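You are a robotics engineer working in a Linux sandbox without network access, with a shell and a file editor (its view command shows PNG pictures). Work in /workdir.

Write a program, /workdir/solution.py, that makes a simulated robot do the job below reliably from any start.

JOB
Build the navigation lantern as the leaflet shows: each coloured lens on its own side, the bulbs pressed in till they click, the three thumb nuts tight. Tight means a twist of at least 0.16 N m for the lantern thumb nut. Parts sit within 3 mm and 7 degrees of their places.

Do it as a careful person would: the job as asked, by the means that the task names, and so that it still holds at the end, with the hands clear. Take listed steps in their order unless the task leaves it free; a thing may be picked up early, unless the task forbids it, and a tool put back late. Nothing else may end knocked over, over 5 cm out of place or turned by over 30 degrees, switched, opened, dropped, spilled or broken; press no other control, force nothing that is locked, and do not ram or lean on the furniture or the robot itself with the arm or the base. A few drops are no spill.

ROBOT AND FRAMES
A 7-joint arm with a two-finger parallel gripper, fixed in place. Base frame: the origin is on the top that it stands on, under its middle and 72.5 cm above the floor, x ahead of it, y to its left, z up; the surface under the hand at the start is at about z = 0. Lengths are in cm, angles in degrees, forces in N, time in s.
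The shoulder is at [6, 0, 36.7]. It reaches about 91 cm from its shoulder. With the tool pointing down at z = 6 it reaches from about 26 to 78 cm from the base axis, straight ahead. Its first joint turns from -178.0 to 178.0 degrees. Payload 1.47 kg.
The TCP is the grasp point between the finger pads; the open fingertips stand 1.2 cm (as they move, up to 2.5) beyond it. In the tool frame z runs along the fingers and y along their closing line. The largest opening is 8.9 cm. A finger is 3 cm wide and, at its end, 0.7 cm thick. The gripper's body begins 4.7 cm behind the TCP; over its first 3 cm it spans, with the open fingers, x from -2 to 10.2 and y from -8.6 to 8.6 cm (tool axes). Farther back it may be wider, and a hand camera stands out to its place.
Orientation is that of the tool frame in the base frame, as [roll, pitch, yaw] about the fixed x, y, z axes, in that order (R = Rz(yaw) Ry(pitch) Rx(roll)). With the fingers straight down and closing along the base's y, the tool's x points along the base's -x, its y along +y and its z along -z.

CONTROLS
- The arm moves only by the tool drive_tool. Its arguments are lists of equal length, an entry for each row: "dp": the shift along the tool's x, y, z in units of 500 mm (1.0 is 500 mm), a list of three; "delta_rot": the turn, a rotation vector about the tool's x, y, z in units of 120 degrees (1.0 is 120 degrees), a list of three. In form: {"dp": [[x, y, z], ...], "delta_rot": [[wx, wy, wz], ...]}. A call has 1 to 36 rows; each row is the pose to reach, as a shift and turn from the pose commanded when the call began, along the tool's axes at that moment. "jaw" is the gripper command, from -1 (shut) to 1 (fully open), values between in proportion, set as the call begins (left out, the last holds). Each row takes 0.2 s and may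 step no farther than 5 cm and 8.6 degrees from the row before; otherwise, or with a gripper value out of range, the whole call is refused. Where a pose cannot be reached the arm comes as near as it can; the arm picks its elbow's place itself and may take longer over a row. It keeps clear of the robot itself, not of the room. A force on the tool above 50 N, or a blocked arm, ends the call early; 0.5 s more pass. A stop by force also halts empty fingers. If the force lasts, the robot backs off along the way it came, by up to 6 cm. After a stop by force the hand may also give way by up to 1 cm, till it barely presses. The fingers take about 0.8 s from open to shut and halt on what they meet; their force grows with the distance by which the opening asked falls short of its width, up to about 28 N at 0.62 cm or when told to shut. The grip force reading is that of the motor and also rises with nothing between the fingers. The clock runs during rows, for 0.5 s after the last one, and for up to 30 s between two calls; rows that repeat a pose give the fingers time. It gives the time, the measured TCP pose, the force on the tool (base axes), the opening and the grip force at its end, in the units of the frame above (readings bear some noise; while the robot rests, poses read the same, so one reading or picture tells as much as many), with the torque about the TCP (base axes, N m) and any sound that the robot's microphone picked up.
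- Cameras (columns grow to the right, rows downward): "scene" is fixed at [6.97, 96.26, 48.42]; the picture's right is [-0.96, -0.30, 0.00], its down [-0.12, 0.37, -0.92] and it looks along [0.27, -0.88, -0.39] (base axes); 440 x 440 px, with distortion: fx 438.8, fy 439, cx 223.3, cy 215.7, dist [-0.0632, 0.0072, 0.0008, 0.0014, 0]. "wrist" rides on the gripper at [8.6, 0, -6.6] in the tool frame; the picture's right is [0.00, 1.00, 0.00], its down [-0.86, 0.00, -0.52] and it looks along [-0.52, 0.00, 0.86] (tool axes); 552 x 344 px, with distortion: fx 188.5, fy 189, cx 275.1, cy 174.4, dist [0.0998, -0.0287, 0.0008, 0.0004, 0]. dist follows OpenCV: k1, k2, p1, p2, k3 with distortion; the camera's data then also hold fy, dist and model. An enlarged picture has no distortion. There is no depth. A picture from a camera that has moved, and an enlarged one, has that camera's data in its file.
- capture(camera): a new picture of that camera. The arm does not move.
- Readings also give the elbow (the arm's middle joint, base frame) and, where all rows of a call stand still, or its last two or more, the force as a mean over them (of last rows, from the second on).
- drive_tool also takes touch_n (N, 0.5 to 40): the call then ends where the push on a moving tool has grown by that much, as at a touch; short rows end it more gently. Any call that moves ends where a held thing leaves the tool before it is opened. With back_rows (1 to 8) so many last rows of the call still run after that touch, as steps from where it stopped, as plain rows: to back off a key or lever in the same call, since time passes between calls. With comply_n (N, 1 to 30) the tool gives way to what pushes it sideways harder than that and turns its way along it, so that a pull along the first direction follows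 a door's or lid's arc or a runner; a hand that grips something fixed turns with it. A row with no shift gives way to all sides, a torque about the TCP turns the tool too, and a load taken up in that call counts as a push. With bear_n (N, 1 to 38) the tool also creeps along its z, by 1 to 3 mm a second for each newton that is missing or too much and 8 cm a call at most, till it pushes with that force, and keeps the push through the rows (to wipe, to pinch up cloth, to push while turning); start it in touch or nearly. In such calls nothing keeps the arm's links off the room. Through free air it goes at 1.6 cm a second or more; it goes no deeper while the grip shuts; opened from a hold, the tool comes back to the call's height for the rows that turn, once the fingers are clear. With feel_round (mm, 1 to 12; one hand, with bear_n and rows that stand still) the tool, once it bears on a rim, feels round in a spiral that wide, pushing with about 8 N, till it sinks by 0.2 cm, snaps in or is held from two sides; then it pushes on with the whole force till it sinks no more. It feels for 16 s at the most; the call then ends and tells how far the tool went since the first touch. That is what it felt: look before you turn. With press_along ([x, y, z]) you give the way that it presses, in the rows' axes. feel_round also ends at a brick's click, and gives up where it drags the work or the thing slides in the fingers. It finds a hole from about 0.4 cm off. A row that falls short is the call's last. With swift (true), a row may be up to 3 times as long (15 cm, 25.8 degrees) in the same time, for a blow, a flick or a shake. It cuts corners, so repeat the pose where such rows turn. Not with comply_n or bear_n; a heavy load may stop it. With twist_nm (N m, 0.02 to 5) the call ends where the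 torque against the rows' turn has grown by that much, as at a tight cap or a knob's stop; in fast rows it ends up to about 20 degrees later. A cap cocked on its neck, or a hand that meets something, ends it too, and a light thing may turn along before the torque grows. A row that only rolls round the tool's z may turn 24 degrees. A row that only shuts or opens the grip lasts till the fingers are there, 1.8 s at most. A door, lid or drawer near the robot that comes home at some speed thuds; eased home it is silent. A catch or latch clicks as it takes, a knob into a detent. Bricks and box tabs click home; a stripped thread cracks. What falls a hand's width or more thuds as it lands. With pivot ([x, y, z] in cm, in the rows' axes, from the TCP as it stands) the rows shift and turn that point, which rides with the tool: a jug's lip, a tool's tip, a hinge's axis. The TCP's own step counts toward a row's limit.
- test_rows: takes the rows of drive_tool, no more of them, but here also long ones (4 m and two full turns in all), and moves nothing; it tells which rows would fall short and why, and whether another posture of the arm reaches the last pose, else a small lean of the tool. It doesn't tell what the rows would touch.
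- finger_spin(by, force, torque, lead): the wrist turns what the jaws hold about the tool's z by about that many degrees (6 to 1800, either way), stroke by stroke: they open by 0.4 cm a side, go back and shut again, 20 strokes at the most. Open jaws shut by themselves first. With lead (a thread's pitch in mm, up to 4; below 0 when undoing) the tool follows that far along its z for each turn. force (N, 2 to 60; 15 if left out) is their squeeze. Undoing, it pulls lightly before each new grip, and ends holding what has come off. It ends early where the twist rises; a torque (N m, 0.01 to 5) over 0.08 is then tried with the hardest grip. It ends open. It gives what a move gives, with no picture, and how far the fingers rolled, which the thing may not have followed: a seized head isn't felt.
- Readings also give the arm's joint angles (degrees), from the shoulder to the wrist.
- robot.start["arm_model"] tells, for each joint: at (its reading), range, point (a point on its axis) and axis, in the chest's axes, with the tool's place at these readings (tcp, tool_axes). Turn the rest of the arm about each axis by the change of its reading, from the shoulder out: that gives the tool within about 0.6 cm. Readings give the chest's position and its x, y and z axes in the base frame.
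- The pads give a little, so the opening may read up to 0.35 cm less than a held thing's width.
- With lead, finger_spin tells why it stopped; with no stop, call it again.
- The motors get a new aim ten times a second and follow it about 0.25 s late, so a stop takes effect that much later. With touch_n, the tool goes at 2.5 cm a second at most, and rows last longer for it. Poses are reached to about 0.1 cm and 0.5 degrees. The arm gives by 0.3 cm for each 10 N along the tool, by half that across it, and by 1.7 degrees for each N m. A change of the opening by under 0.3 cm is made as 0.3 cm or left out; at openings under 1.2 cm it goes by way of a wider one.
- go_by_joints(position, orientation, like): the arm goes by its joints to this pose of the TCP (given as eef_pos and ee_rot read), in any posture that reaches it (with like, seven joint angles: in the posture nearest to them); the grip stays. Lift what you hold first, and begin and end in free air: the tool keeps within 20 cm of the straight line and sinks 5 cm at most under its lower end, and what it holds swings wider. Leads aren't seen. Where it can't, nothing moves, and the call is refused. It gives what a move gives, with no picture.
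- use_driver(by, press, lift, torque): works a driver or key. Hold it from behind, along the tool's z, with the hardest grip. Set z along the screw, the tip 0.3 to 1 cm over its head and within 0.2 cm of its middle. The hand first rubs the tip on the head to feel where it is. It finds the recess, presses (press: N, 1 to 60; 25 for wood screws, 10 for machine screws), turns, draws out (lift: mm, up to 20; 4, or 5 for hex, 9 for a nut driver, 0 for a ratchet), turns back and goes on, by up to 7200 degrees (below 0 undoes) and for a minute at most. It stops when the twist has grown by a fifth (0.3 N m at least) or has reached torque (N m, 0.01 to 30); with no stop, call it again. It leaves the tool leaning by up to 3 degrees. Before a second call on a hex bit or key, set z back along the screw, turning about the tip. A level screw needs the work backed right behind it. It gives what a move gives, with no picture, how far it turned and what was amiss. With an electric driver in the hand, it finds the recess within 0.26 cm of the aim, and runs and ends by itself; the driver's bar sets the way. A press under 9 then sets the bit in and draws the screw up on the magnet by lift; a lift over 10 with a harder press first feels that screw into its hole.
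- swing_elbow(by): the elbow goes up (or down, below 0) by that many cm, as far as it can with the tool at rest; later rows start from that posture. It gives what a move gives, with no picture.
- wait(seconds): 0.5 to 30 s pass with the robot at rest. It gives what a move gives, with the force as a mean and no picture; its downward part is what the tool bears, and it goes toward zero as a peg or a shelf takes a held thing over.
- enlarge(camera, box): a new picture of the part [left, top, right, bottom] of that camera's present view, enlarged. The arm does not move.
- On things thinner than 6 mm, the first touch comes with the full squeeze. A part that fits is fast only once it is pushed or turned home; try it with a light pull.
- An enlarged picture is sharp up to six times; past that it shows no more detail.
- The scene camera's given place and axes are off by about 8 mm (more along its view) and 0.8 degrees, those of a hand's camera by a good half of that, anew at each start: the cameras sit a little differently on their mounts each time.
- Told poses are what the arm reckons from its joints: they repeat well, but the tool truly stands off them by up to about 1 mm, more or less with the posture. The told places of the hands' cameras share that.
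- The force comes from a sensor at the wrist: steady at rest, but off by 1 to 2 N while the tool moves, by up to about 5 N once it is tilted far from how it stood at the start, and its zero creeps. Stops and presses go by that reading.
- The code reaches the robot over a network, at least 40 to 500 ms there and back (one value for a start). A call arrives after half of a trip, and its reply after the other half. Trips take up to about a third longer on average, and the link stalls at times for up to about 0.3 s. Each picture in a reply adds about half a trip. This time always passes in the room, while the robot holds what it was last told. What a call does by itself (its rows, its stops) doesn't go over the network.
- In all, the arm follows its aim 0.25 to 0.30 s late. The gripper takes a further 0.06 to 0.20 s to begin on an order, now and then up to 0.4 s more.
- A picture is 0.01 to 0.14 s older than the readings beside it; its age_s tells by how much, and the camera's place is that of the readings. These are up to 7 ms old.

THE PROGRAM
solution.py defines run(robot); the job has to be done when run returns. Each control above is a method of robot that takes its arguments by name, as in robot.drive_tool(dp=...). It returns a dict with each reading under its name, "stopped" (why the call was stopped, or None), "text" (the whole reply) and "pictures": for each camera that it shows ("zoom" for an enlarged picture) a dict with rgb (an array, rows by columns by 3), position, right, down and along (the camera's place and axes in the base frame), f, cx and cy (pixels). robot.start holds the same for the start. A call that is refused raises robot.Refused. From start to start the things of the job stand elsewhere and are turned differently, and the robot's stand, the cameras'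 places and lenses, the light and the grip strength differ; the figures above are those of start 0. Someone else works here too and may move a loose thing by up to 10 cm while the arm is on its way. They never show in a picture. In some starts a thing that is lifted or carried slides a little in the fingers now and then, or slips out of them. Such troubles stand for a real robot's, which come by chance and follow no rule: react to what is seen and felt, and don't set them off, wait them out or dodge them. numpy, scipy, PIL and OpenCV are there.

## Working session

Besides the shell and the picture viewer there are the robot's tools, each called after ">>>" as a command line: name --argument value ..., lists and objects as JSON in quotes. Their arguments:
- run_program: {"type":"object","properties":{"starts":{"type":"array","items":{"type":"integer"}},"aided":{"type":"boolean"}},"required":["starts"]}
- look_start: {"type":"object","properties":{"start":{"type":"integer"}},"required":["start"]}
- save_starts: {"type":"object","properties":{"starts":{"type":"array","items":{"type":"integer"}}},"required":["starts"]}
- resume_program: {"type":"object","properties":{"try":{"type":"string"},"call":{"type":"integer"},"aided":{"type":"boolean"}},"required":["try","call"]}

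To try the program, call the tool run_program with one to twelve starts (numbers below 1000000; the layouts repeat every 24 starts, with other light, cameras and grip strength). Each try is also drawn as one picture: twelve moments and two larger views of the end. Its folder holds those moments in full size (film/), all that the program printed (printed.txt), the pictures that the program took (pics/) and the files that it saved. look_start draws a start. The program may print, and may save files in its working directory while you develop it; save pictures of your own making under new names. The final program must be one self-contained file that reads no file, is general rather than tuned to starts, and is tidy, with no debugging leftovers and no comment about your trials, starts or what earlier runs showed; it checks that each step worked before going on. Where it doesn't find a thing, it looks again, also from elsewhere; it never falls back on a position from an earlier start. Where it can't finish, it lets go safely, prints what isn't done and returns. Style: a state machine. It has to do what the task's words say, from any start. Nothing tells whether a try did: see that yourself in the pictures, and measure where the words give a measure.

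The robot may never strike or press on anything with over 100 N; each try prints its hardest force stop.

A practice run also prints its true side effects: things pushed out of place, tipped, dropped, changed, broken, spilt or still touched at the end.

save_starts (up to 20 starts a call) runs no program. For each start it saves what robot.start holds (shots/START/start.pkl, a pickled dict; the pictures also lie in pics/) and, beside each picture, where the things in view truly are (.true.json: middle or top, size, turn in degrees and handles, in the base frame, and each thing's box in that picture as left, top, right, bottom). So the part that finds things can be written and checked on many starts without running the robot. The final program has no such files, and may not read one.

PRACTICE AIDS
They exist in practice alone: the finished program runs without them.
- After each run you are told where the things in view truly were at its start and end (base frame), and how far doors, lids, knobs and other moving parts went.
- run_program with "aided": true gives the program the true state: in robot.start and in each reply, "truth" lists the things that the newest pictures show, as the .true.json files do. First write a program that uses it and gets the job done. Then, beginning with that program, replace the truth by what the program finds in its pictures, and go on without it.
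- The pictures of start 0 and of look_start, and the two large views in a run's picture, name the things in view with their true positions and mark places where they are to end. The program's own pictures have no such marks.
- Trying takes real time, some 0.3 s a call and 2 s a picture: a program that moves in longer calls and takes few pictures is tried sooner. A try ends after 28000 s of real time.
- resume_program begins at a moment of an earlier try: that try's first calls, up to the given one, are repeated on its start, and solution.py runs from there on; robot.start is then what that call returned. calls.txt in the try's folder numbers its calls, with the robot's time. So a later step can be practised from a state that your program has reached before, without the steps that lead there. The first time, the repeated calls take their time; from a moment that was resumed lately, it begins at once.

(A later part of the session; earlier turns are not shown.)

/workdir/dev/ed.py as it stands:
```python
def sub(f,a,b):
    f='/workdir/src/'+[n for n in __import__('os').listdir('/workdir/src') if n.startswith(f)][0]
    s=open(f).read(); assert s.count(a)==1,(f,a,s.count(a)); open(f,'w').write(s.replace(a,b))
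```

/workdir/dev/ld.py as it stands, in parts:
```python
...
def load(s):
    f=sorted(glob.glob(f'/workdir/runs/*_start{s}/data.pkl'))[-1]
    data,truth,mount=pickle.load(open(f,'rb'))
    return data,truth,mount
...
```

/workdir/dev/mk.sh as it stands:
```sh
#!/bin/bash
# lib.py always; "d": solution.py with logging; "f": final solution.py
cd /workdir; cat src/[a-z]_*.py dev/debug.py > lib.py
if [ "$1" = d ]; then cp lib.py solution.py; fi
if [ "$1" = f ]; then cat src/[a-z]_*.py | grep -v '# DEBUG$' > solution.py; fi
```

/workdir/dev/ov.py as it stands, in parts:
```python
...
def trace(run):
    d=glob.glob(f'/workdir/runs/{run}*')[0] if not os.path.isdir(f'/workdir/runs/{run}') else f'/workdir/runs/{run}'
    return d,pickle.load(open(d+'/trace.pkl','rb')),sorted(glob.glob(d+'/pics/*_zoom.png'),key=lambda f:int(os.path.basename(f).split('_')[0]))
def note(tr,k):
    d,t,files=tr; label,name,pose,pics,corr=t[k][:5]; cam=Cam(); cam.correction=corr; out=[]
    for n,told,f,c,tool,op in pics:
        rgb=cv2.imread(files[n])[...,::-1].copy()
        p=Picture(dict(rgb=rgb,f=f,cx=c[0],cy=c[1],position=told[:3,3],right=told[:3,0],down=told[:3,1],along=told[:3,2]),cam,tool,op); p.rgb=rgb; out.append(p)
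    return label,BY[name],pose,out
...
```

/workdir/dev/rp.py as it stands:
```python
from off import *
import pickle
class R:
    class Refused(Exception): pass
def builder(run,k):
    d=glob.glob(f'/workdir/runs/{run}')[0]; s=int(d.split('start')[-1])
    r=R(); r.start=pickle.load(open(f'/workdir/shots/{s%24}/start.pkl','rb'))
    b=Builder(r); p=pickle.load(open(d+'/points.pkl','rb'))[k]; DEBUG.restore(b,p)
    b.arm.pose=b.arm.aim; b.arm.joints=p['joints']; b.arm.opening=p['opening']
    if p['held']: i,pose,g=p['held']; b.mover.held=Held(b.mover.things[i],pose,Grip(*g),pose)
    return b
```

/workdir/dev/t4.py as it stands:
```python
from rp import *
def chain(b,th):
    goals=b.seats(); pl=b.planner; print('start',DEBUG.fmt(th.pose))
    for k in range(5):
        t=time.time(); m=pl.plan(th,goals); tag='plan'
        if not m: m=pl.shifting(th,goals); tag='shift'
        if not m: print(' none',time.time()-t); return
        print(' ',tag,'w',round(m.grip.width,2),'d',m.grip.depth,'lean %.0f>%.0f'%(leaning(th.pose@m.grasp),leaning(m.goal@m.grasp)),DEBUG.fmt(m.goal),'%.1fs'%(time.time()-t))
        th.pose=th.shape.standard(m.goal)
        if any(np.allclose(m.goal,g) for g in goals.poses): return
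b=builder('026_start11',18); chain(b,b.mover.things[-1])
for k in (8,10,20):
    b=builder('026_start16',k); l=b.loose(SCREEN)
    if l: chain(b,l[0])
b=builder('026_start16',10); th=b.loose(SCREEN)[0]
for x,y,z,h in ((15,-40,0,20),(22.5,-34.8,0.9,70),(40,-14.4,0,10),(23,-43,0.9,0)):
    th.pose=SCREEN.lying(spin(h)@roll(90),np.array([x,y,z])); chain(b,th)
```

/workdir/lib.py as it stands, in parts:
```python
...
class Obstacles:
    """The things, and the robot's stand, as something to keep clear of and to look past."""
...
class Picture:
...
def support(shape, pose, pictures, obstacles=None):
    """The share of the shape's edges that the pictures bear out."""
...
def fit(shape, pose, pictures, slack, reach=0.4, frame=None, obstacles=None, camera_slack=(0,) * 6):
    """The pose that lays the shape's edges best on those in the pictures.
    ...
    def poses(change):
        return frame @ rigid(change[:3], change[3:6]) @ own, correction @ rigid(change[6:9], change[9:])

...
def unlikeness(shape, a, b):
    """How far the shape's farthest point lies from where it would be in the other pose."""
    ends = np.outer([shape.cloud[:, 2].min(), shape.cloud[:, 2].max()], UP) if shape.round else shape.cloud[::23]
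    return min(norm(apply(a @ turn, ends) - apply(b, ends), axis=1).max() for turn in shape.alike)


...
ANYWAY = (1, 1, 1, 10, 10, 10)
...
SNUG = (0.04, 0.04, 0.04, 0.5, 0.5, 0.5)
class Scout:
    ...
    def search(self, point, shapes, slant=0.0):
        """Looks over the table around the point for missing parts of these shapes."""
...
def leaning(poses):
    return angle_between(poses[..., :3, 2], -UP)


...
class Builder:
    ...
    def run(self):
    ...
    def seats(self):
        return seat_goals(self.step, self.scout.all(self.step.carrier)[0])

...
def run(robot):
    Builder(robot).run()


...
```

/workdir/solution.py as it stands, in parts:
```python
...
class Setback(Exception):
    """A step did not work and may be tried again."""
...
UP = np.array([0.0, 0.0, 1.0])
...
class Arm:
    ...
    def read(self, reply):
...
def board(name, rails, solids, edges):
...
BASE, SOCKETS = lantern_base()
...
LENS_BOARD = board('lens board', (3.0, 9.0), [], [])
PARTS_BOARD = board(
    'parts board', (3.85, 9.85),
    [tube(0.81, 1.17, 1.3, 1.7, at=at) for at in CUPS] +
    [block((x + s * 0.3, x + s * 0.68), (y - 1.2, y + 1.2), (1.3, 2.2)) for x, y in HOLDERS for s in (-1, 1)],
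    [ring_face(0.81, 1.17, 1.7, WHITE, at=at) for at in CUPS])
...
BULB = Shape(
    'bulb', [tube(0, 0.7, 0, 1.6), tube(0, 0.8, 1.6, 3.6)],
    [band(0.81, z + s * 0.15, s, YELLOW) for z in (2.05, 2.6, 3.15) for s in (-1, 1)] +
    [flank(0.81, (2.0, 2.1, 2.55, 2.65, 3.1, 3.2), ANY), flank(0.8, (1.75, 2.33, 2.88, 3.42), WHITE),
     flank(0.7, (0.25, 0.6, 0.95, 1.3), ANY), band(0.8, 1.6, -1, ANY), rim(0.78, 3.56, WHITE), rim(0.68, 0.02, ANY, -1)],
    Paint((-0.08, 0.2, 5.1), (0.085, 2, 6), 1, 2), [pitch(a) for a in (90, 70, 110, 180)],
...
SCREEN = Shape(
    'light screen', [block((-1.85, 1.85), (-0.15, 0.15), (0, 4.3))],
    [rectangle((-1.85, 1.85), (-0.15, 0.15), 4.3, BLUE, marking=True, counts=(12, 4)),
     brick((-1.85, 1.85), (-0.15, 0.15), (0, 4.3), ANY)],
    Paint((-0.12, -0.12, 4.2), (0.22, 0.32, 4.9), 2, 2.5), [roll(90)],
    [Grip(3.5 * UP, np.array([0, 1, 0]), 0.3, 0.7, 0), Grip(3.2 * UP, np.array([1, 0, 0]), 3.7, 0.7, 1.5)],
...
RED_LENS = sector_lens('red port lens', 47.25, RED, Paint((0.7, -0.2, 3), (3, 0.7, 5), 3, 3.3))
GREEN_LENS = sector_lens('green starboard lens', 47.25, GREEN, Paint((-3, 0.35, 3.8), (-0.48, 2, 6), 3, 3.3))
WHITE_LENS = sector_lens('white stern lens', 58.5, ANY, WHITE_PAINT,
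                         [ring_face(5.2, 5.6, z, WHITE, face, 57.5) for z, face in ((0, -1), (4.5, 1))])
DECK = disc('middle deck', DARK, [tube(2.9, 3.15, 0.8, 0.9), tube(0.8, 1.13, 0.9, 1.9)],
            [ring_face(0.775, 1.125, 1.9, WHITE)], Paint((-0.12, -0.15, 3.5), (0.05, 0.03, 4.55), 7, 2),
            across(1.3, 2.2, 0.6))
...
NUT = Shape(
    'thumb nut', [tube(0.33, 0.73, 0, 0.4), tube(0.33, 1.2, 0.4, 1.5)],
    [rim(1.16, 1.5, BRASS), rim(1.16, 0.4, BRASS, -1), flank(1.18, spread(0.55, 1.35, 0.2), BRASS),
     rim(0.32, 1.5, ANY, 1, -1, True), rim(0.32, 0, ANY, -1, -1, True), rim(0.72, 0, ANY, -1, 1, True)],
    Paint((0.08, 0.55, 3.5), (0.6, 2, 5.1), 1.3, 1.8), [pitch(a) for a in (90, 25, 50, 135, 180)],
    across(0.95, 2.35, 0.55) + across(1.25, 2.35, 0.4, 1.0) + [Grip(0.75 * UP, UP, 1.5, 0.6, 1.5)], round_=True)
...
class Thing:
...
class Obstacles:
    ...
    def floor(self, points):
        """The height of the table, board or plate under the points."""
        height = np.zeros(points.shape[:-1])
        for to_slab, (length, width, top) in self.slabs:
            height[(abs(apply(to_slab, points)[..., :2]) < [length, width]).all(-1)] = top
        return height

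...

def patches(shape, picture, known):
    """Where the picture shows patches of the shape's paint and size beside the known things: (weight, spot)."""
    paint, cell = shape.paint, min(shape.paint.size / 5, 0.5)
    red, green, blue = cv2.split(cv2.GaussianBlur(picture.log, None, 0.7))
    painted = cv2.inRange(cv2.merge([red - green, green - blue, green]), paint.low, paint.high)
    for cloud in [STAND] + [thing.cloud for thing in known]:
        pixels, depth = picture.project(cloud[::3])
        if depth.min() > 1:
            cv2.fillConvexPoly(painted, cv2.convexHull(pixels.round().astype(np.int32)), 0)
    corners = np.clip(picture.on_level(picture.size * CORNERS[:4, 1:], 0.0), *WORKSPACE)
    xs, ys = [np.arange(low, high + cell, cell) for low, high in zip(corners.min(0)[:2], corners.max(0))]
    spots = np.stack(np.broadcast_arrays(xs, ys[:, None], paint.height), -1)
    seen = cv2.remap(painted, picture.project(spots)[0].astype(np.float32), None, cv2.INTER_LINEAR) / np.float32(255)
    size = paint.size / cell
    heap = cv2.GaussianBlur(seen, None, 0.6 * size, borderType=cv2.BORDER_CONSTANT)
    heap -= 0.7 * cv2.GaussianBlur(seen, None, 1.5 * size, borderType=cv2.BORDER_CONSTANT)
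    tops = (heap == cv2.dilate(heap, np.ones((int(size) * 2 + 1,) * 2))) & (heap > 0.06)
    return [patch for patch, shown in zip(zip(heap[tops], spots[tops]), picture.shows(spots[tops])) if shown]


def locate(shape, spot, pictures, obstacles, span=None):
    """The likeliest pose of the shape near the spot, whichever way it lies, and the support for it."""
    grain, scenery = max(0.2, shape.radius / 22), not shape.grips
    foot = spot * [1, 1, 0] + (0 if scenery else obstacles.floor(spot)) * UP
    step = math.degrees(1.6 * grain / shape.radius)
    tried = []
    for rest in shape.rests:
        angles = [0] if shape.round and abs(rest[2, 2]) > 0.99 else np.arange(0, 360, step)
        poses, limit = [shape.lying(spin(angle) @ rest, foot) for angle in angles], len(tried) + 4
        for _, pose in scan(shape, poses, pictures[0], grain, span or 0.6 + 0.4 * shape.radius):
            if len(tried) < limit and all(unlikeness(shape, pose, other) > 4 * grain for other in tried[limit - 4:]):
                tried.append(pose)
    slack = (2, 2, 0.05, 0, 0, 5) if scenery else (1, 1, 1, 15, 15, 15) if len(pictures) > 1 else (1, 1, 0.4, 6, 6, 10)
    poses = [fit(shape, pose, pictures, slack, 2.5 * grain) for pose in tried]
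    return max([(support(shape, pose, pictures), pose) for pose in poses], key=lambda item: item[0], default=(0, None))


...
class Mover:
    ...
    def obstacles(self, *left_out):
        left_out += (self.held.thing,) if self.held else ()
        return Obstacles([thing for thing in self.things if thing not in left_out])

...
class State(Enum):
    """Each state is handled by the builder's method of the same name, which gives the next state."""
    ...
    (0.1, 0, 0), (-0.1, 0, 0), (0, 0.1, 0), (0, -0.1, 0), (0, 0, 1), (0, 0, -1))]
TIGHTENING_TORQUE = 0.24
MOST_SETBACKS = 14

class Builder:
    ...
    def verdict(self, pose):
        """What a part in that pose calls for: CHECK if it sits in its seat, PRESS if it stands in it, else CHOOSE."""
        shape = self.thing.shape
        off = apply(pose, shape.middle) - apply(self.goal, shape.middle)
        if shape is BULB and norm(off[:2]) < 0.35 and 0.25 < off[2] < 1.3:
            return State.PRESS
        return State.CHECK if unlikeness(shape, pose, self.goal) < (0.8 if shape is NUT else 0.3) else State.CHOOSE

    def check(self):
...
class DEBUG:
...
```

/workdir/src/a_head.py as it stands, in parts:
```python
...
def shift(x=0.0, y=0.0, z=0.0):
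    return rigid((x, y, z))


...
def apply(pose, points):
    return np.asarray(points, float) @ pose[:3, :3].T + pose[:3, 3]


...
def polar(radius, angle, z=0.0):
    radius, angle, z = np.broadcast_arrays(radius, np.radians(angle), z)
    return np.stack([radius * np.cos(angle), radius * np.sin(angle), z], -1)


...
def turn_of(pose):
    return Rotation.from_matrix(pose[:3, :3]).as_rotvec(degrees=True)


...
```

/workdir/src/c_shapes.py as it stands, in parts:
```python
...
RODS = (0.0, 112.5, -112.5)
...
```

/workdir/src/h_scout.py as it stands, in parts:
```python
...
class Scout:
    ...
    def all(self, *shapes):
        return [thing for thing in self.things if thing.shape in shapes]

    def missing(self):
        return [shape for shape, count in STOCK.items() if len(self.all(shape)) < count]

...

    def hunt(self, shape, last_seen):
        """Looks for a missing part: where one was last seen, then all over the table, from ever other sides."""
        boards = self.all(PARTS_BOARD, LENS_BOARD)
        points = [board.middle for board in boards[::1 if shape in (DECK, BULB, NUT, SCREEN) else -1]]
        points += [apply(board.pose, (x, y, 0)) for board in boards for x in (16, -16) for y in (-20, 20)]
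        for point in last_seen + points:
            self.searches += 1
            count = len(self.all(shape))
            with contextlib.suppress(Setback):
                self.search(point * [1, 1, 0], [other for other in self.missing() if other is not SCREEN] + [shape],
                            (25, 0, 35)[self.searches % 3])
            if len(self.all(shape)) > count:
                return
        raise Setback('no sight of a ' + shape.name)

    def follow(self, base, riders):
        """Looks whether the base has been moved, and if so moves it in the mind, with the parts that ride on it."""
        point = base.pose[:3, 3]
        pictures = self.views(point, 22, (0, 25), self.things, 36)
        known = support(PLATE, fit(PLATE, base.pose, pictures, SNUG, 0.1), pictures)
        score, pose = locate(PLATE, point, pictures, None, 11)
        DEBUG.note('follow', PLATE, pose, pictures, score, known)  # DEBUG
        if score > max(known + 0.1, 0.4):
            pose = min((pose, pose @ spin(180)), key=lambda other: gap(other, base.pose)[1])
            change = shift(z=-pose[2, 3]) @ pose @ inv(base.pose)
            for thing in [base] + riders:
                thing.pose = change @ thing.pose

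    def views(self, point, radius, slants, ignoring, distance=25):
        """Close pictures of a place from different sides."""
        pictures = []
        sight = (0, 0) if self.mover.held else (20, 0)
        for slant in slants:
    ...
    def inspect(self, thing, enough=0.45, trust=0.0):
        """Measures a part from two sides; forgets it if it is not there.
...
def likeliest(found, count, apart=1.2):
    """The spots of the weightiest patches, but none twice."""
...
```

View /workdir/pics/v.png

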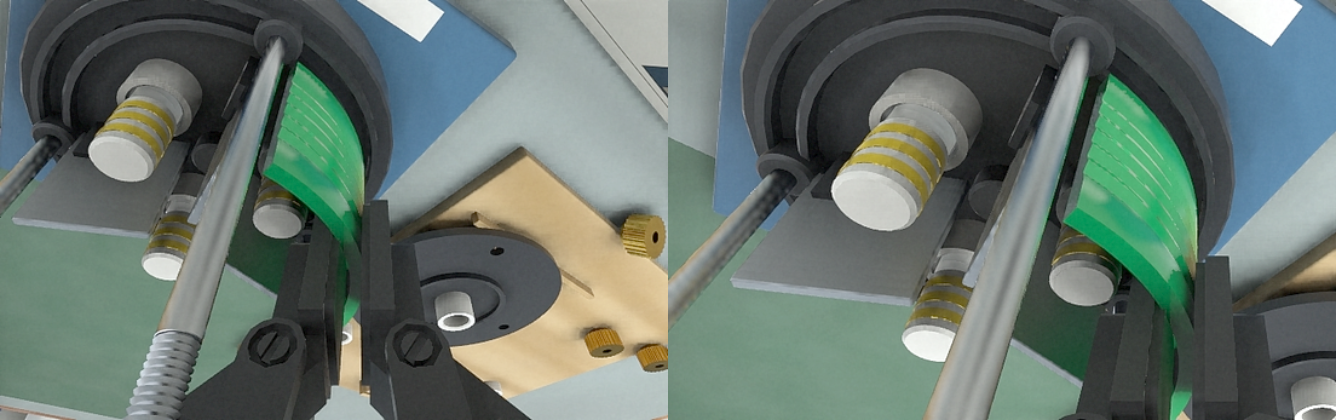

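```bash
cd /workdir/dev; cat > t8.py <<'E'
from rp import *
import re
from ov import trace
rows=[]
for d in sorted(glob.glob('/workdir/runs/026_*')+glob.glob('/workdir/runs/02[2-5]_*')):
    if not os.path.exists(d+'/points.pkl'): continue
    P=pickle.load(open(d+'/points.pkl','rb')); T=pickle.load(open(d+'/trace.pkl','rb'))
    B=[pose for n,pose in P[-1]['things'] if n=='lantern base']
    if not B: continue
    tool=None; F0=None; seen=set()
    for l in open(d+'/log.txt'):
        m=re.search(r'== (\w+) (\d+)',l)
        if m: state,step=m[1],int(m[2])
        m=re.search(r'#(\d+) in hand',l)
        if m: tool=T[int(m[1])][3][0][4]; z0=T[int(m[1])][2][2,3]; zprev=None
        m=re.search(r'lower to ([\d.-]+) with (\d+) at ([\d.-]+) \[(.*)\]',l)
        if m and state=='SEAT' and step<9:
            F=np.array(m[4].split(),float); h=float(m[3])
            if m[2]=='4':
                if F0 is None or float(m[1])>lastto: F0=F; h0=h
                lastto=float(m[1]); continue
            lastto=-9
            if norm(tool[:2,3]-B[0][:2,3])>8: continue
            at=shift(z=h-h0)@tool; f=tool[:3,:3].T@(F-F0)
            for x in apply(inv(at)@B[0],polar(5.4,RODS,15)):
                key=(step,round(x[0],1),round(x[2]))
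                if x[2]<-4.3 and abs(x[1])<6 and abs(x[0])<3.75 and key not in seen:
                    seen.add(key); rows.append((abs(x[0]),d[-7:],step,x.round(2).tolist(),'h',h,'fx %.1f'%f[0],'lean %.0f'%leaning(at)))
for r in sorted(rows)[:44]: print(*r[1:])
E
OMP_NUM_THREADS=1 python t8.py
```

```text
start20 8 [2.81, 2.36, -6.38] h 0.46 fx -2.7 lean 11
_start1 6 [2.84, -2.44, -6.43] h 0.52 fx -1.2 lean 12
_start1 6 [2.9, -2.02, -6.27] h 0.74 fx 0.7 lean 12
start13 8 [2.9, -2.29, -6.37] h 0.55 fx -3.6 lean 11
start23 8 [2.91, 2.19, -6.46] h 0.47 fx -2.2 lean 10
_start1 8 [2.93, 2.38, -6.68] h 0.09 fx -0.6 lean 10
_start1 6 [2.93, -2.32, -6.53] h 0.48 fx -1.2 lean 12
start23 8 [2.94, 2.39, -6.76] h 0.09 fx 0.0 lean 10
start13 6 [2.94, -2.24, -6.25] h 0.78 fx -0.4 lean 13
start13 4 [-2.94, 0.03, -5.05] h 0.83 fx -0.2 lean 7
start11 8 [2.97, 2.4, -6.68] h 0.09 fx -0.2 lean 10
start11 5 [-2.98, 0.04, -6.59] h -0.1 fx -2.6 lean 2
start13 6 [2.98, -2.25, -6.0] h 0.94 fx -2.1 lean 12
start20 8 [2.99, 2.43, -6.71] h 0.2 fx -2.5 lean 11
start23 8 [3.0, 2.27, -6.38] h 0.63 fx -2.7 lean 11
start13 6 [-3.0, -2.11, -6.91] h -0.03 fx 0.2 lean 10
start11 5 [-3.01, 0.04, -5.67] h 0.82 fx -0.4 lean 2
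_start1 8 [3.01, 2.3, -6.35] h 0.45 fx 0.7 lean 10
_start1 6 [3.02, -2.18, -6.22] h 0.71 fx -2.5 lean 10
start13 8 [3.03, -2.37, -5.96] h 0.98 fx -0.4 lean 11
start20 8 [3.03, 2.23, -6.22] h 0.67 fx -0.3 lean 11
start13 4 [-3.04, 0.04, -5.83] h 0.04 fx -0.3 lean 7
_start0 3 [-3.05, 0.09, -6.52] h -0.07 fx -0.1 lean 1
start23 8 [3.06, 2.32, -6.05] h 0.9 fx -0.9 lean 11
start11 6 [3.07, 2.2, -6.8] h 0.0 fx -1.0 lean 10
_start1 3 [-3.07, 0.11, -5.63] h 0.76 fx 0.0 lean 0
_start0 3 [-3.07, 0.09, -5.65] h 0.8 fx -0.0 lean 1
start13 8 [3.1, -2.42, -6.77] h 0.13 fx -0.1 lean 11
_start0 3 [-3.1, 0.03, -5.64] h 0.8 fx 0.3 lean 1
_start1 6 [3.1, -2.23, -5.88] h 1.04 fx -0.4 lean 10
_start5 8 [3.14, 2.28, -6.76] h 0.13 fx -0.1 lean 10
_start1 6 [3.14, -2.26, -6.71] h 0.13 fx -0.3 lean 10
start13 8 [3.15, -2.39, -5.87] h 0.98 fx -0.5 lean 11
start13 8 [3.16, -2.39, -6.24] h 0.7 fx -1.7 lean 11
_start5 4 [-3.18, 0.03, -5.01] h 0.88 fx 0.1 lean 9
start11 0 [-3.18, 2.2, -7.41] h -0.0 fx -2.4 lean 4
start13 6 [3.2, -2.12, -6.39] h 0.51 fx -0.5 lean 9
start23 8 [3.2, 2.31, -6.33] h 0.57 fx -0.4 lean 10
start23 4 [-3.21, 0.09, -5.07] h 0.8 fx 0.2 lean 9
_start1 6 [3.22, -2.08, -6.25] h 0.58 fx -1.7 lean 10
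_start9 3 [-3.22, 0.01, -5.07] h 0.79 fx 0.0 lean 9
start11 8 [3.23, 2.13, -6.28] h 0.52 fx 0.4 lean 10
_start0 5 [-3.24, 0.02, -5.08] h 0.77 fx -0.1 lean 9
start13 8 [3.25, -2.38, -6.28] h 0.64 fx -0.3 lean 11
```

```bash
cd /workdir/dev; cat > e1x.py <<'E'
from ed import sub
sub('b_', '''    boxes += [(-2.4, -5.3, -5.3, 2.4, 5.3, -4.7, 0.3),
              (-3.1, -5.3, -6.6, 3.1, 5.3, -5.3, 0.3),
              (-3.75, -5.3, -15.3, 3.75, 5.3, -6.6, 0.3),
''', '''    boxes += [(-2.2, -5.3, -5.5, 2.45, 5.3, -4.7, 0.25),
              (-2.45, -5.3, -6.1, 2.8, 5.3, -5.5, 0.2),
              (-2.7, -5.3, -7.0, 3.05, 5.3, -6.1, 0.2),
              (-3.1, -5.3, -8.3, 3.4, 5.3, -7.0, 0.2),
              (-3.75, -5.3, -15.3, 3.75, 5.3, -8.3, 0.4),
''')
E
python e1x.py; ./mk.sh; sed -i 's/for k in (8,10,20)/for k in (20,)/; s/^b=builder(.026_start16.,10)/b=builder("026_start16",20)/' t4.py; OMP_NUM_THREADS=1 python t4.py
```

```text
start (56.15 -67.20 0.79|h91.5 t86.7)
  shift w 3.88 d 0.55 lean 41>41 (42.20 -15.51 1.62|h91.5 t86.7) 11.0s
  plan w 1.6 d 0.6 lean 47>40 (38.33 -15.60 0.94|h0.0 t0.0) 3.0s
  plan w 1.6 d 0.6 lean 0>0 (29.35 -35.35 8.52|h-32.3 t0.0) 1.3s
start (23.63 15.63 1.02|h99.8 t89.4)
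  plan w 4.3 d -0.05 lean 4>0 (28.51 -34.25 1.87|h-60.0 t90.0) 2.8s
  plan w 3.7 d 0.7 lean 40>50 (20.69 -46.34 0.92|h-89.8 t0.0) 3.1s
  plan w 0.3 d 0.7 lean 10>10 (30.68 -11.91 3.41|h-112.5 t0.0) 1.3s
start (14.26 -37.98 0.15|h20.0 t90.0)
  plan w 4.3 d -0.05 lean 0>0 (24.78 -36.40 1.87|h120.0 t90.0) 2.8s
  plan w 3.7 d 0.7 lean 40>50 (20.69 -46.34 5.22|h90.2 t180.0) 3.2s
  plan w 0.3 d 0.7 lean 10>10 (30.68 -11.91 3.41|h67.5 t0.0) 1.3s
start (20.48 -34.06 1.05|h70.0 t90.0)
  shift w 3.7 d -0.05 lean 0>0 (23.66 16.22 1.07|h90.0 t90.0) 8.1s
  plan w 4.3 d -0.05 lean 0>0 (28.51 -34.25 1.87|h-60.0 t90.0) 2.8s
  plan w 3.7 d 0.7 lean 40>50 (20.69 -46.34 0.92|h-89.8 t0.0) 3.0s
  plan w 0.3 d 0.7 lean 10>10 (30.68 -11.91 3.41|h-112.5 t0.0) 1.3s
start (39.63 -12.28 0.15|h10.0 t90.0)
  plan w 4.3 d -0.05 lean 0>0 (28.51 -34.25 1.87|h-60.0 t90.0) 2.7s
  plan w 3.7 d 0.7 lean 40>50 (20.69 -46.34 0.92|h-89.8 t0.0) 3.4s
  plan w 0.3 d 0.7 lean 10>10 (30.68 -11.91 3.41|h-112.5 t0.0) 1.3s
start (23.00 -40.85 1.05|h0.0 t90.0)
  plan w 4.3 d -0.05 lean 0>0 (28.51 -34.25 1.87|h-60.0 t90.0) 3.4s
  plan w 3.7 d 0.7 lean 40>50 (20.69 -46.34 0.92|h-89.8 t0.0) 3.4s
  plan w 0.3 d 0.7 lean 10>10 (30.68 -11.91 3.41|h-112.5 t0.0) 1.3s
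```

```bash
cd /workdir/dev; cat > t10.py <<'E'
from rp import *
from ov import trace,note
import re
from multiprocessing import Pool
def go(run):
    tr=trace(run); out=[]; P=pickle.load(open(tr[0]+'/points.pkl','rb')); cp=0; n=0
    for l in open(tr[0]+'/log.txt'):
        m=re.search(r'checkpoint (\d+)',l)
        if m: cp=int(m[1])
        m=re.search(r'== (\w+)',l)
        if m: state=m[1]
        m=re.search(r'#(\d+) (check|inspect) (.*?) \(.*?\) ([\d.]+)',l)
        if m and state=='CHECK' and re.search('lens|top',m[3]):
            b=builder(run,cp); label,shape,pose,pics=note(tr,int(m[1]))
            goal=min(b.seats().poses,key=lambda g:unlikeness(shape,g,pose)); ob=Obstacles([t for t in b.mover.things if t.shape is not shape])
            if label=='check':
                f=fit(shape,goal,pics,(0.1,0.1,0.2,2,2,2),0.25,obstacles=ob); out.append('%s %s %s old %s/%.2f new %.2f/%.2f'%(run[-2:],label,shape.name[:9],m[4],unlikeness(shape,pose,goal),support(shape,f,pics,ob),unlikeness(shape,f,goal)))
            else:
                fs=[fit(shape,goal,pics,s,r,obstacles=ob) for s,r in ((ANYWAY,0.15),(SNUG,0.08))]
                out.append('%s   %s old %s/%.2f new '%(run[-2:],label,m[4],unlikeness(shape,pose,goal))+' '.join('%.2f/%.2f'%(min(support(shape,f,[p],ob) for p in pics),unlikeness(shape,f,goal)) for f in fs))
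    return out
for o in Pool(2).map(go,[f'026_start{s}' for s in (0,1,9,13,20,23)]): print('\n'.join(o))
E
OMP_NUM_THREADS=1 python t10.py
```

```text
t0 check green sta old 0.74/0.30 new 0.86/0.14
t0   inspect old 0.71/0.25 new 0.82/0.19 0.81/0.16
t0 check white ste old 0.92/0.17 new 0.92/0.17
t0 check red port  old 0.77/0.18 new 0.84/0.21
t0 check round anc old 0.91/0.10 new 0.94/0.13
t0 check lantern t old 0.42/0.20 new 0.66/0.13
t0   inspect old 0.38/0.29 new 0.70/0.15 0.70/0.10
t1 check green sta old 0.76/0.18 new 0.84/0.11
t1 check white ste old 0.89/0.14 new 0.90/0.15
t1 check red port  old 0.76/0.18 new 0.87/0.16
t1 check round anc old 0.94/0.07 new 0.95/0.07
t1 check lantern t old 0.54/0.20 new 0.74/0.10
t9 check green sta old 0.69/0.12 new 0.84/0.16
t9 check white ste old 0.79/0.26 new 0.81/0.26
t9   inspect old 0.80/0.15 new 0.81/0.15 0.81/0.14
t9 check red port  old 0.77/0.28 new 0.86/0.27
t9   inspect old 0.67/0.38 new 0.76/0.26 0.74/0.24
t9 check red port  old 0.76/0.18 new 0.86/0.14
t9 check round anc old 0.90/0.08 new 0.90/0.08
t9 check lantern t old 0.41/0.20 new 0.68/0.09
t9   inspect old 0.38/0.31 new 0.75/0.16 0.75/0.10
13 check green sta old 0.87/0.21 new 0.87/0.14
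13   inspect old 0.73/0.13 new 0.82/0.13 0.81/0.08
13 check white ste old 0.88/0.15 new 0.89/0.14
13 check red port  old 0.77/0.28 new 0.85/0.31
13   inspect old 0.72/0.36 new 0.80/0.31 0.76/0.24
13 check red port  old 0.89/0.30 new 0.89/0.24
13   inspect old 0.72/0.27 new 0.80/0.34 0.77/0.22
13 check round anc old 0.88/0.07 new 0.89/0.07
13 check lantern t old 0.50/0.28 new 0.78/0.12
13   inspect old 0.41/0.29 new 0.78/0.13 0.79/0.08
20 check green sta old 0.69/0.38 new 0.81/0.32
20   inspect old 0.55/0.27 new 0.75/0.21 0.75/0.17
20 check white ste old 0.88/0.13 new 0.83/0.27
20 check red port  old 0.74/0.16 new 0.86/0.24
20 check round anc old 0.88/0.09 new 0.88/0.10
20 check lantern t old 0.55/0.15 new 0.77/0.07
23 check green sta old 0.80/0.17 new 0.90/0.21
23 check white ste old 0.82/0.17 new 0.83/0.15
23 check red port  old 0.77/0.26 new 0.90/0.15
23   inspect old 0.69/0.34 new 0.80/0.21 0.79/0.19
23 check red port  old 0.84/0.24 new 0.88/0.19
23   inspect old 0.69/0.40 new 0.78/0.18 0.73/0.16
23 check red port  old 0.79/0.22 new 0.87/0.17
23   inspect old 0.68/0.27 new 0.79/0.20 0.75/0.15
23 check round anc old 0.93/0.12 new 0.93/0.12
23 check lantern t old 0.51/0.23 new 0.75/0.12
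23   inspect old 0.35/0.31 new 0.76/0.12 0.76/0.09
```

```bash
cd /workdir/dev; cat > t10.py <<'E'
from rp import *
from ov import trace,note
import re
from multiprocessing import Pool
def go(run):
    tr=trace(run); out=[]; cp=0; n=0
    for l in open(tr[0]+'/log.txt'):
        m=re.search(r'checkpoint (\d+)',l)
        if m: cp=int(m[1])
        m=re.search(r'== (\w+)',l)
        if m: state=m[1]
        m=re.search(r'#(\d+) (check|inspect) (.*?) \(.*?\) ([\d.]+)',l)
        if m and state=='CHECK' and re.search('port|starb|stern',m[3]):
            b=builder(run,cp); label,shape,pose,pics=note(tr,int(m[1]))
            goal=b.seats().poses[0]; ob=Obstacles([t for t in b.mover.things if t.shape is not shape])
            f=fit(shape,goal,pics,(0.1,0.1,0.2,2,2,2) if label=='check' else ANYWAY,0.25,obstacles=ob); d=inv(goal)@f
            out.append('%s %s %s mid %s turn %s'%(run[-2:],label[:3],shape.name[:3],(apply(d,shape.middle)-shape.middle).round(2),turn_of(d).round(1)))
    return out
for o in Pool(2).map(go,[f'026_start{s}' for s in (0,1,9,11,13,20,23)]): print('\n'.join(o))
E
OMP_NUM_THREADS=1 python t10.py
```

```text
t0 che gre mid [ 0.    0.03 -0.  ] turn [-0.4 -1.9  0.8]
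t0 ins gre mid [-0.01  0.1   0.03] turn [ 1.  -1.1  1.3]
t0 che whi mid [ 0.02 -0.11  0.11] turn [-0.2 -0.4  0.1]
t0 che red mid [ 0.03  0.04 -0.02] turn [-0.  -2.5  1.1]
t1 che gre mid [0.02 0.03 0.06] turn [-0.6 -0.2  0.5]
t1 che whi mid [-0.08  0.04  0.03] turn [-0.4 -0.3  0.9]
t1 che red mid [-0.07 -0.07  0.08] turn [ 0.2 -0.4  0.5]
t9 che gre mid [-0.01  0.11  0.12] turn [ 0.6 -0.5  0.1]
t9 che whi mid [-0.01  0.03  0.11] turn [-0.3 -0.7 -0.3]
t9 ins whi mid [-0.05  0.12  0.05] turn [ 0.2  0.4 -0.1]
t9 che red mid [-0.04  0.    0.11] turn [-0.8 -1.7  1.3]
t9 ins red mid [-0.06  0.08  0.05] turn [ 0.2 -1.9  1.7]
t9 che red mid [-0.05  0.02  0.04] turn [ 0.8 -1.6  0. ]
11 che gre mid [-0.02  0.02  0.04] turn [-0.9 -0.7 -0.2]
11 ins gre mid [-0.01  0.01  0.14] turn [ 0.  -0.7  0.1]
11 che whi mid [ 0.04 -0.09  0.11] turn [-0.5 -0.4 -0.3]
11 che red mid [-0.1 -0.   0.2] turn [-0.3 -0.9  0.8]
11 ins red mid [-0.08  0.05  0.04] turn [-0.3 -1.7  0.7]
13 che gre mid [ 0.06 -0.03  0.  ] turn [-1.1 -0.6 -0.1]
13 ins gre mid [ 0.06 -0.02  0.05] turn [-0.8 -0.5 -0.2]
13 che whi mid [-0.   -0.05  0.11] turn [-0.1 -0.5  0.6]
13 che red mid [ 0.07 -0.04  0.21] turn [-0.  -0.7 -2. ]
13 ins red mid [ 0.08 -0.15  0.15] turn [ 0.4 -0.9 -1.6]
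13 che red mid [-0.02 -0.15 -0.04] turn [ 0.  -1.5 -2. ]
13 ins red mid [ 0.09 -0.19  0.05] turn [-0.1 -1.9 -1.8]
20 che gre mid [0.04 0.08 0.25] turn [-0.2 -1.6  1.6]
20 ins gre mid [ 0.01  0.16 -0.02] turn [-0.8 -0.5  0.7]
20 che whi mid [0.04 0.   0.2 ] turn [ 0.7 -0.8 -0.6]
20 che red mid [0.07 0.02 0.13] turn [-0.6 -0.7  1. ]
23 che gre mid [-0.07 -0.02  0.13] turn [ 0.8 -0.8 -0.3]
23 che whi mid [-0.01 -0.1   0.11] turn [-0.2 -0.5  0.5]
23 che red mid [-0.01 -0.06  0.13] turn [ 0.1 -0.6 -0.7]
23 ins red mid [-0.06 -0.14  0.04] turn [-0.1 -1.  -1. ]
23 che red mid [-0.07 -0.1   0.04] turn [ 0.1 -1.5 -0.6]
23 ins red mid [-0.01 -0.11  0.09] turn [-0.7 -1.6 -0.6]
23 che red mid [-0.02 -0.09  0.11] turn [ 0.5 -0.9 -0.5]
23 ins red mid [ 0.01 -0.1   0.15] turn [ 0.2 -0.2 -0.7]
```

```bash
cd /workdir/dev; cat > e1x.py <<'E'
from ed import sub
sub('l_', '''        return State.CHECK if unlikeness(shape, pose, self.goal) < (0.8 if shape is NUT else 0.3) else State.CHOOSE
''', '''        middle, farthest = TOLERANCES.get(shape, (0.25, 0.3))
        return State.CHECK if norm(off) < middle and unlikeness(shape, pose, self.goal) < farthest else State.CHOOSE
''')
sub('l_', '''TIGHTENING_TORQUE = 0.24
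''', '''# How far a seated part's middle, and its farthest point, may seem to be off. A nut is only set on its rod at first.
TOLERANCES = {NUT: (0.8, 0.8), RED_LENS: (0.25, 0.42), GREEN_LENS: (0.25, 0.42), WHITE_LENS: (0.25, 0.42)}
TIGHTENING_TORQUE = 0.24
''')
sub('f_', '''def patches(shape, picture, known):
    """Where the picture shows patches of the shape's paint and size beside the known things: (weight, spot)."""
''', '''def patches(shape, picture, known, height=None):
    """Where the picture shows patches of the shape's paint and size beside the known things: (weight, spot)."""
''')
sub('f_', "ys[:, None], paint.height), -1)", "ys[:, None], height or paint.height), -1)")
sub('f_', '''    """The likeliest pose of the shape near the spot, whichever way it lies, and the support for it."""
    grain, scenery = max(0.2, shape.radius / 22), not shape.grips
    foot = spot * [1, 1, 0] + (0 if scenery else obstacles.floor(spot)) * UP
    step = math.degrees(1.6 * grain / shape.radius)
    tried = []
    for rest in shape.rests:
        angles = [0] if shape.round and abs(rest[2, 2]) > 0.99 else np.arange(0, 360, step)
''', '''    """The likeliest pose of the shape near the spot, whichever way it lies, and the support for it.

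    A part lies on the floor of the obstacles; without them, at the spot's height.
    """
    grain, scenery = max(0.2, shape.radius / 22), not shape.grips
    step = math.degrees(1.6 * grain / shape.radius)
    tried = []
    for rest in shape.rests:
        level = obstacles.floor(spot) if obstacles else spot[2] - np.ptp(apply(rest, shape.cloud)[:, 2]) / 2
        foot = spot * [1, 1, 0] + (0 if scenery else level) * UP
        angles = [0] if shape.round and abs(rest[2, 2]) > 0.99 else np.arange(0, 360, step)
''')
old = open('/workdir/src/h_scout.py').read()
a, b = old.index('    def hunt(self'), old.index('    def follow(self')
sub('h_', old[a:b], '''    def hunt(self, shape, last_seen):
        """Looks for a missing part: where one was last seen, then all over the table, from ever other sides."""
        boards, lantern = self.all(PARTS_BOARD, LENS_BOARD), self.all(BASE)[0].middle
        points = [board.middle for board in boards[::1 if shape in (DECK, BULB, NUT, SCREEN) else -1]] + [lantern]
        points += [apply(board.pose, (x, y, 0)) for board in boards for x in (16, -16) for y in (-20, 20)]
        count = len(self.all(shape))
        for point in last_seen + points:
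            self.searches += 1
            with contextlib.suppress(Setback):
                self.search(point * [1, 1, 0], [other for other in self.missing() if other is not SCREEN] + [shape],
                            (25, 0, 35)[self.searches % 3])
                if len(self.all(shape)) == count and norm((point - lantern)[:2]) < 9:
                    self.search_lantern(shape, lantern)
            if len(self.all(shape)) > count:
                return
        raise Setback('no sight of a ' + shape.name)

    def search_lantern(self, shape, lantern):
        """Looks for a part that has fallen on or into the lantern, at any height where two views agree on it."""
        pictures = self.views(lantern, 11, (5, 30), self.things, 28)
        found = [(min(a[0], b[0]) - 0.1 * norm(a[1] - b[1]), a[1]) for height in np.arange(1.5, 17, 0.75)
                 for a, b in itertools.product(*[patches(shape, picture, [], height) for picture in pictures])
                 if norm(a[1] - b[1]) < 0.5 + 0.2 * shape.radius and norm((a[1] - lantern)[:2]) < 11]
        found = [locate(shape, spot, pictures, None) for spot in likeliest(found, 14)]
        for score, pose in sorted(found, key=lambda item: -item[0]):
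            DEBUG.note('on lantern', shape, pose, pictures, score)  # DEBUG
            if score > 0.35 and all(unlikeness(shape, pose, other.pose) > 1.5 for other in self.all(shape)):
                self.things.append(Thing(shape, pose))
                if self.inspect(self.things[-1], 0.6):
                    return

''')
E
python e1x.py; ./mk.sh d; python -c "
import ast;ast.parse(open('/workdir/solution.py').read())"; python -m pyflakes ../solution.py 2>&1 | head
```

```text
python3.13: No module named pyflakes
```

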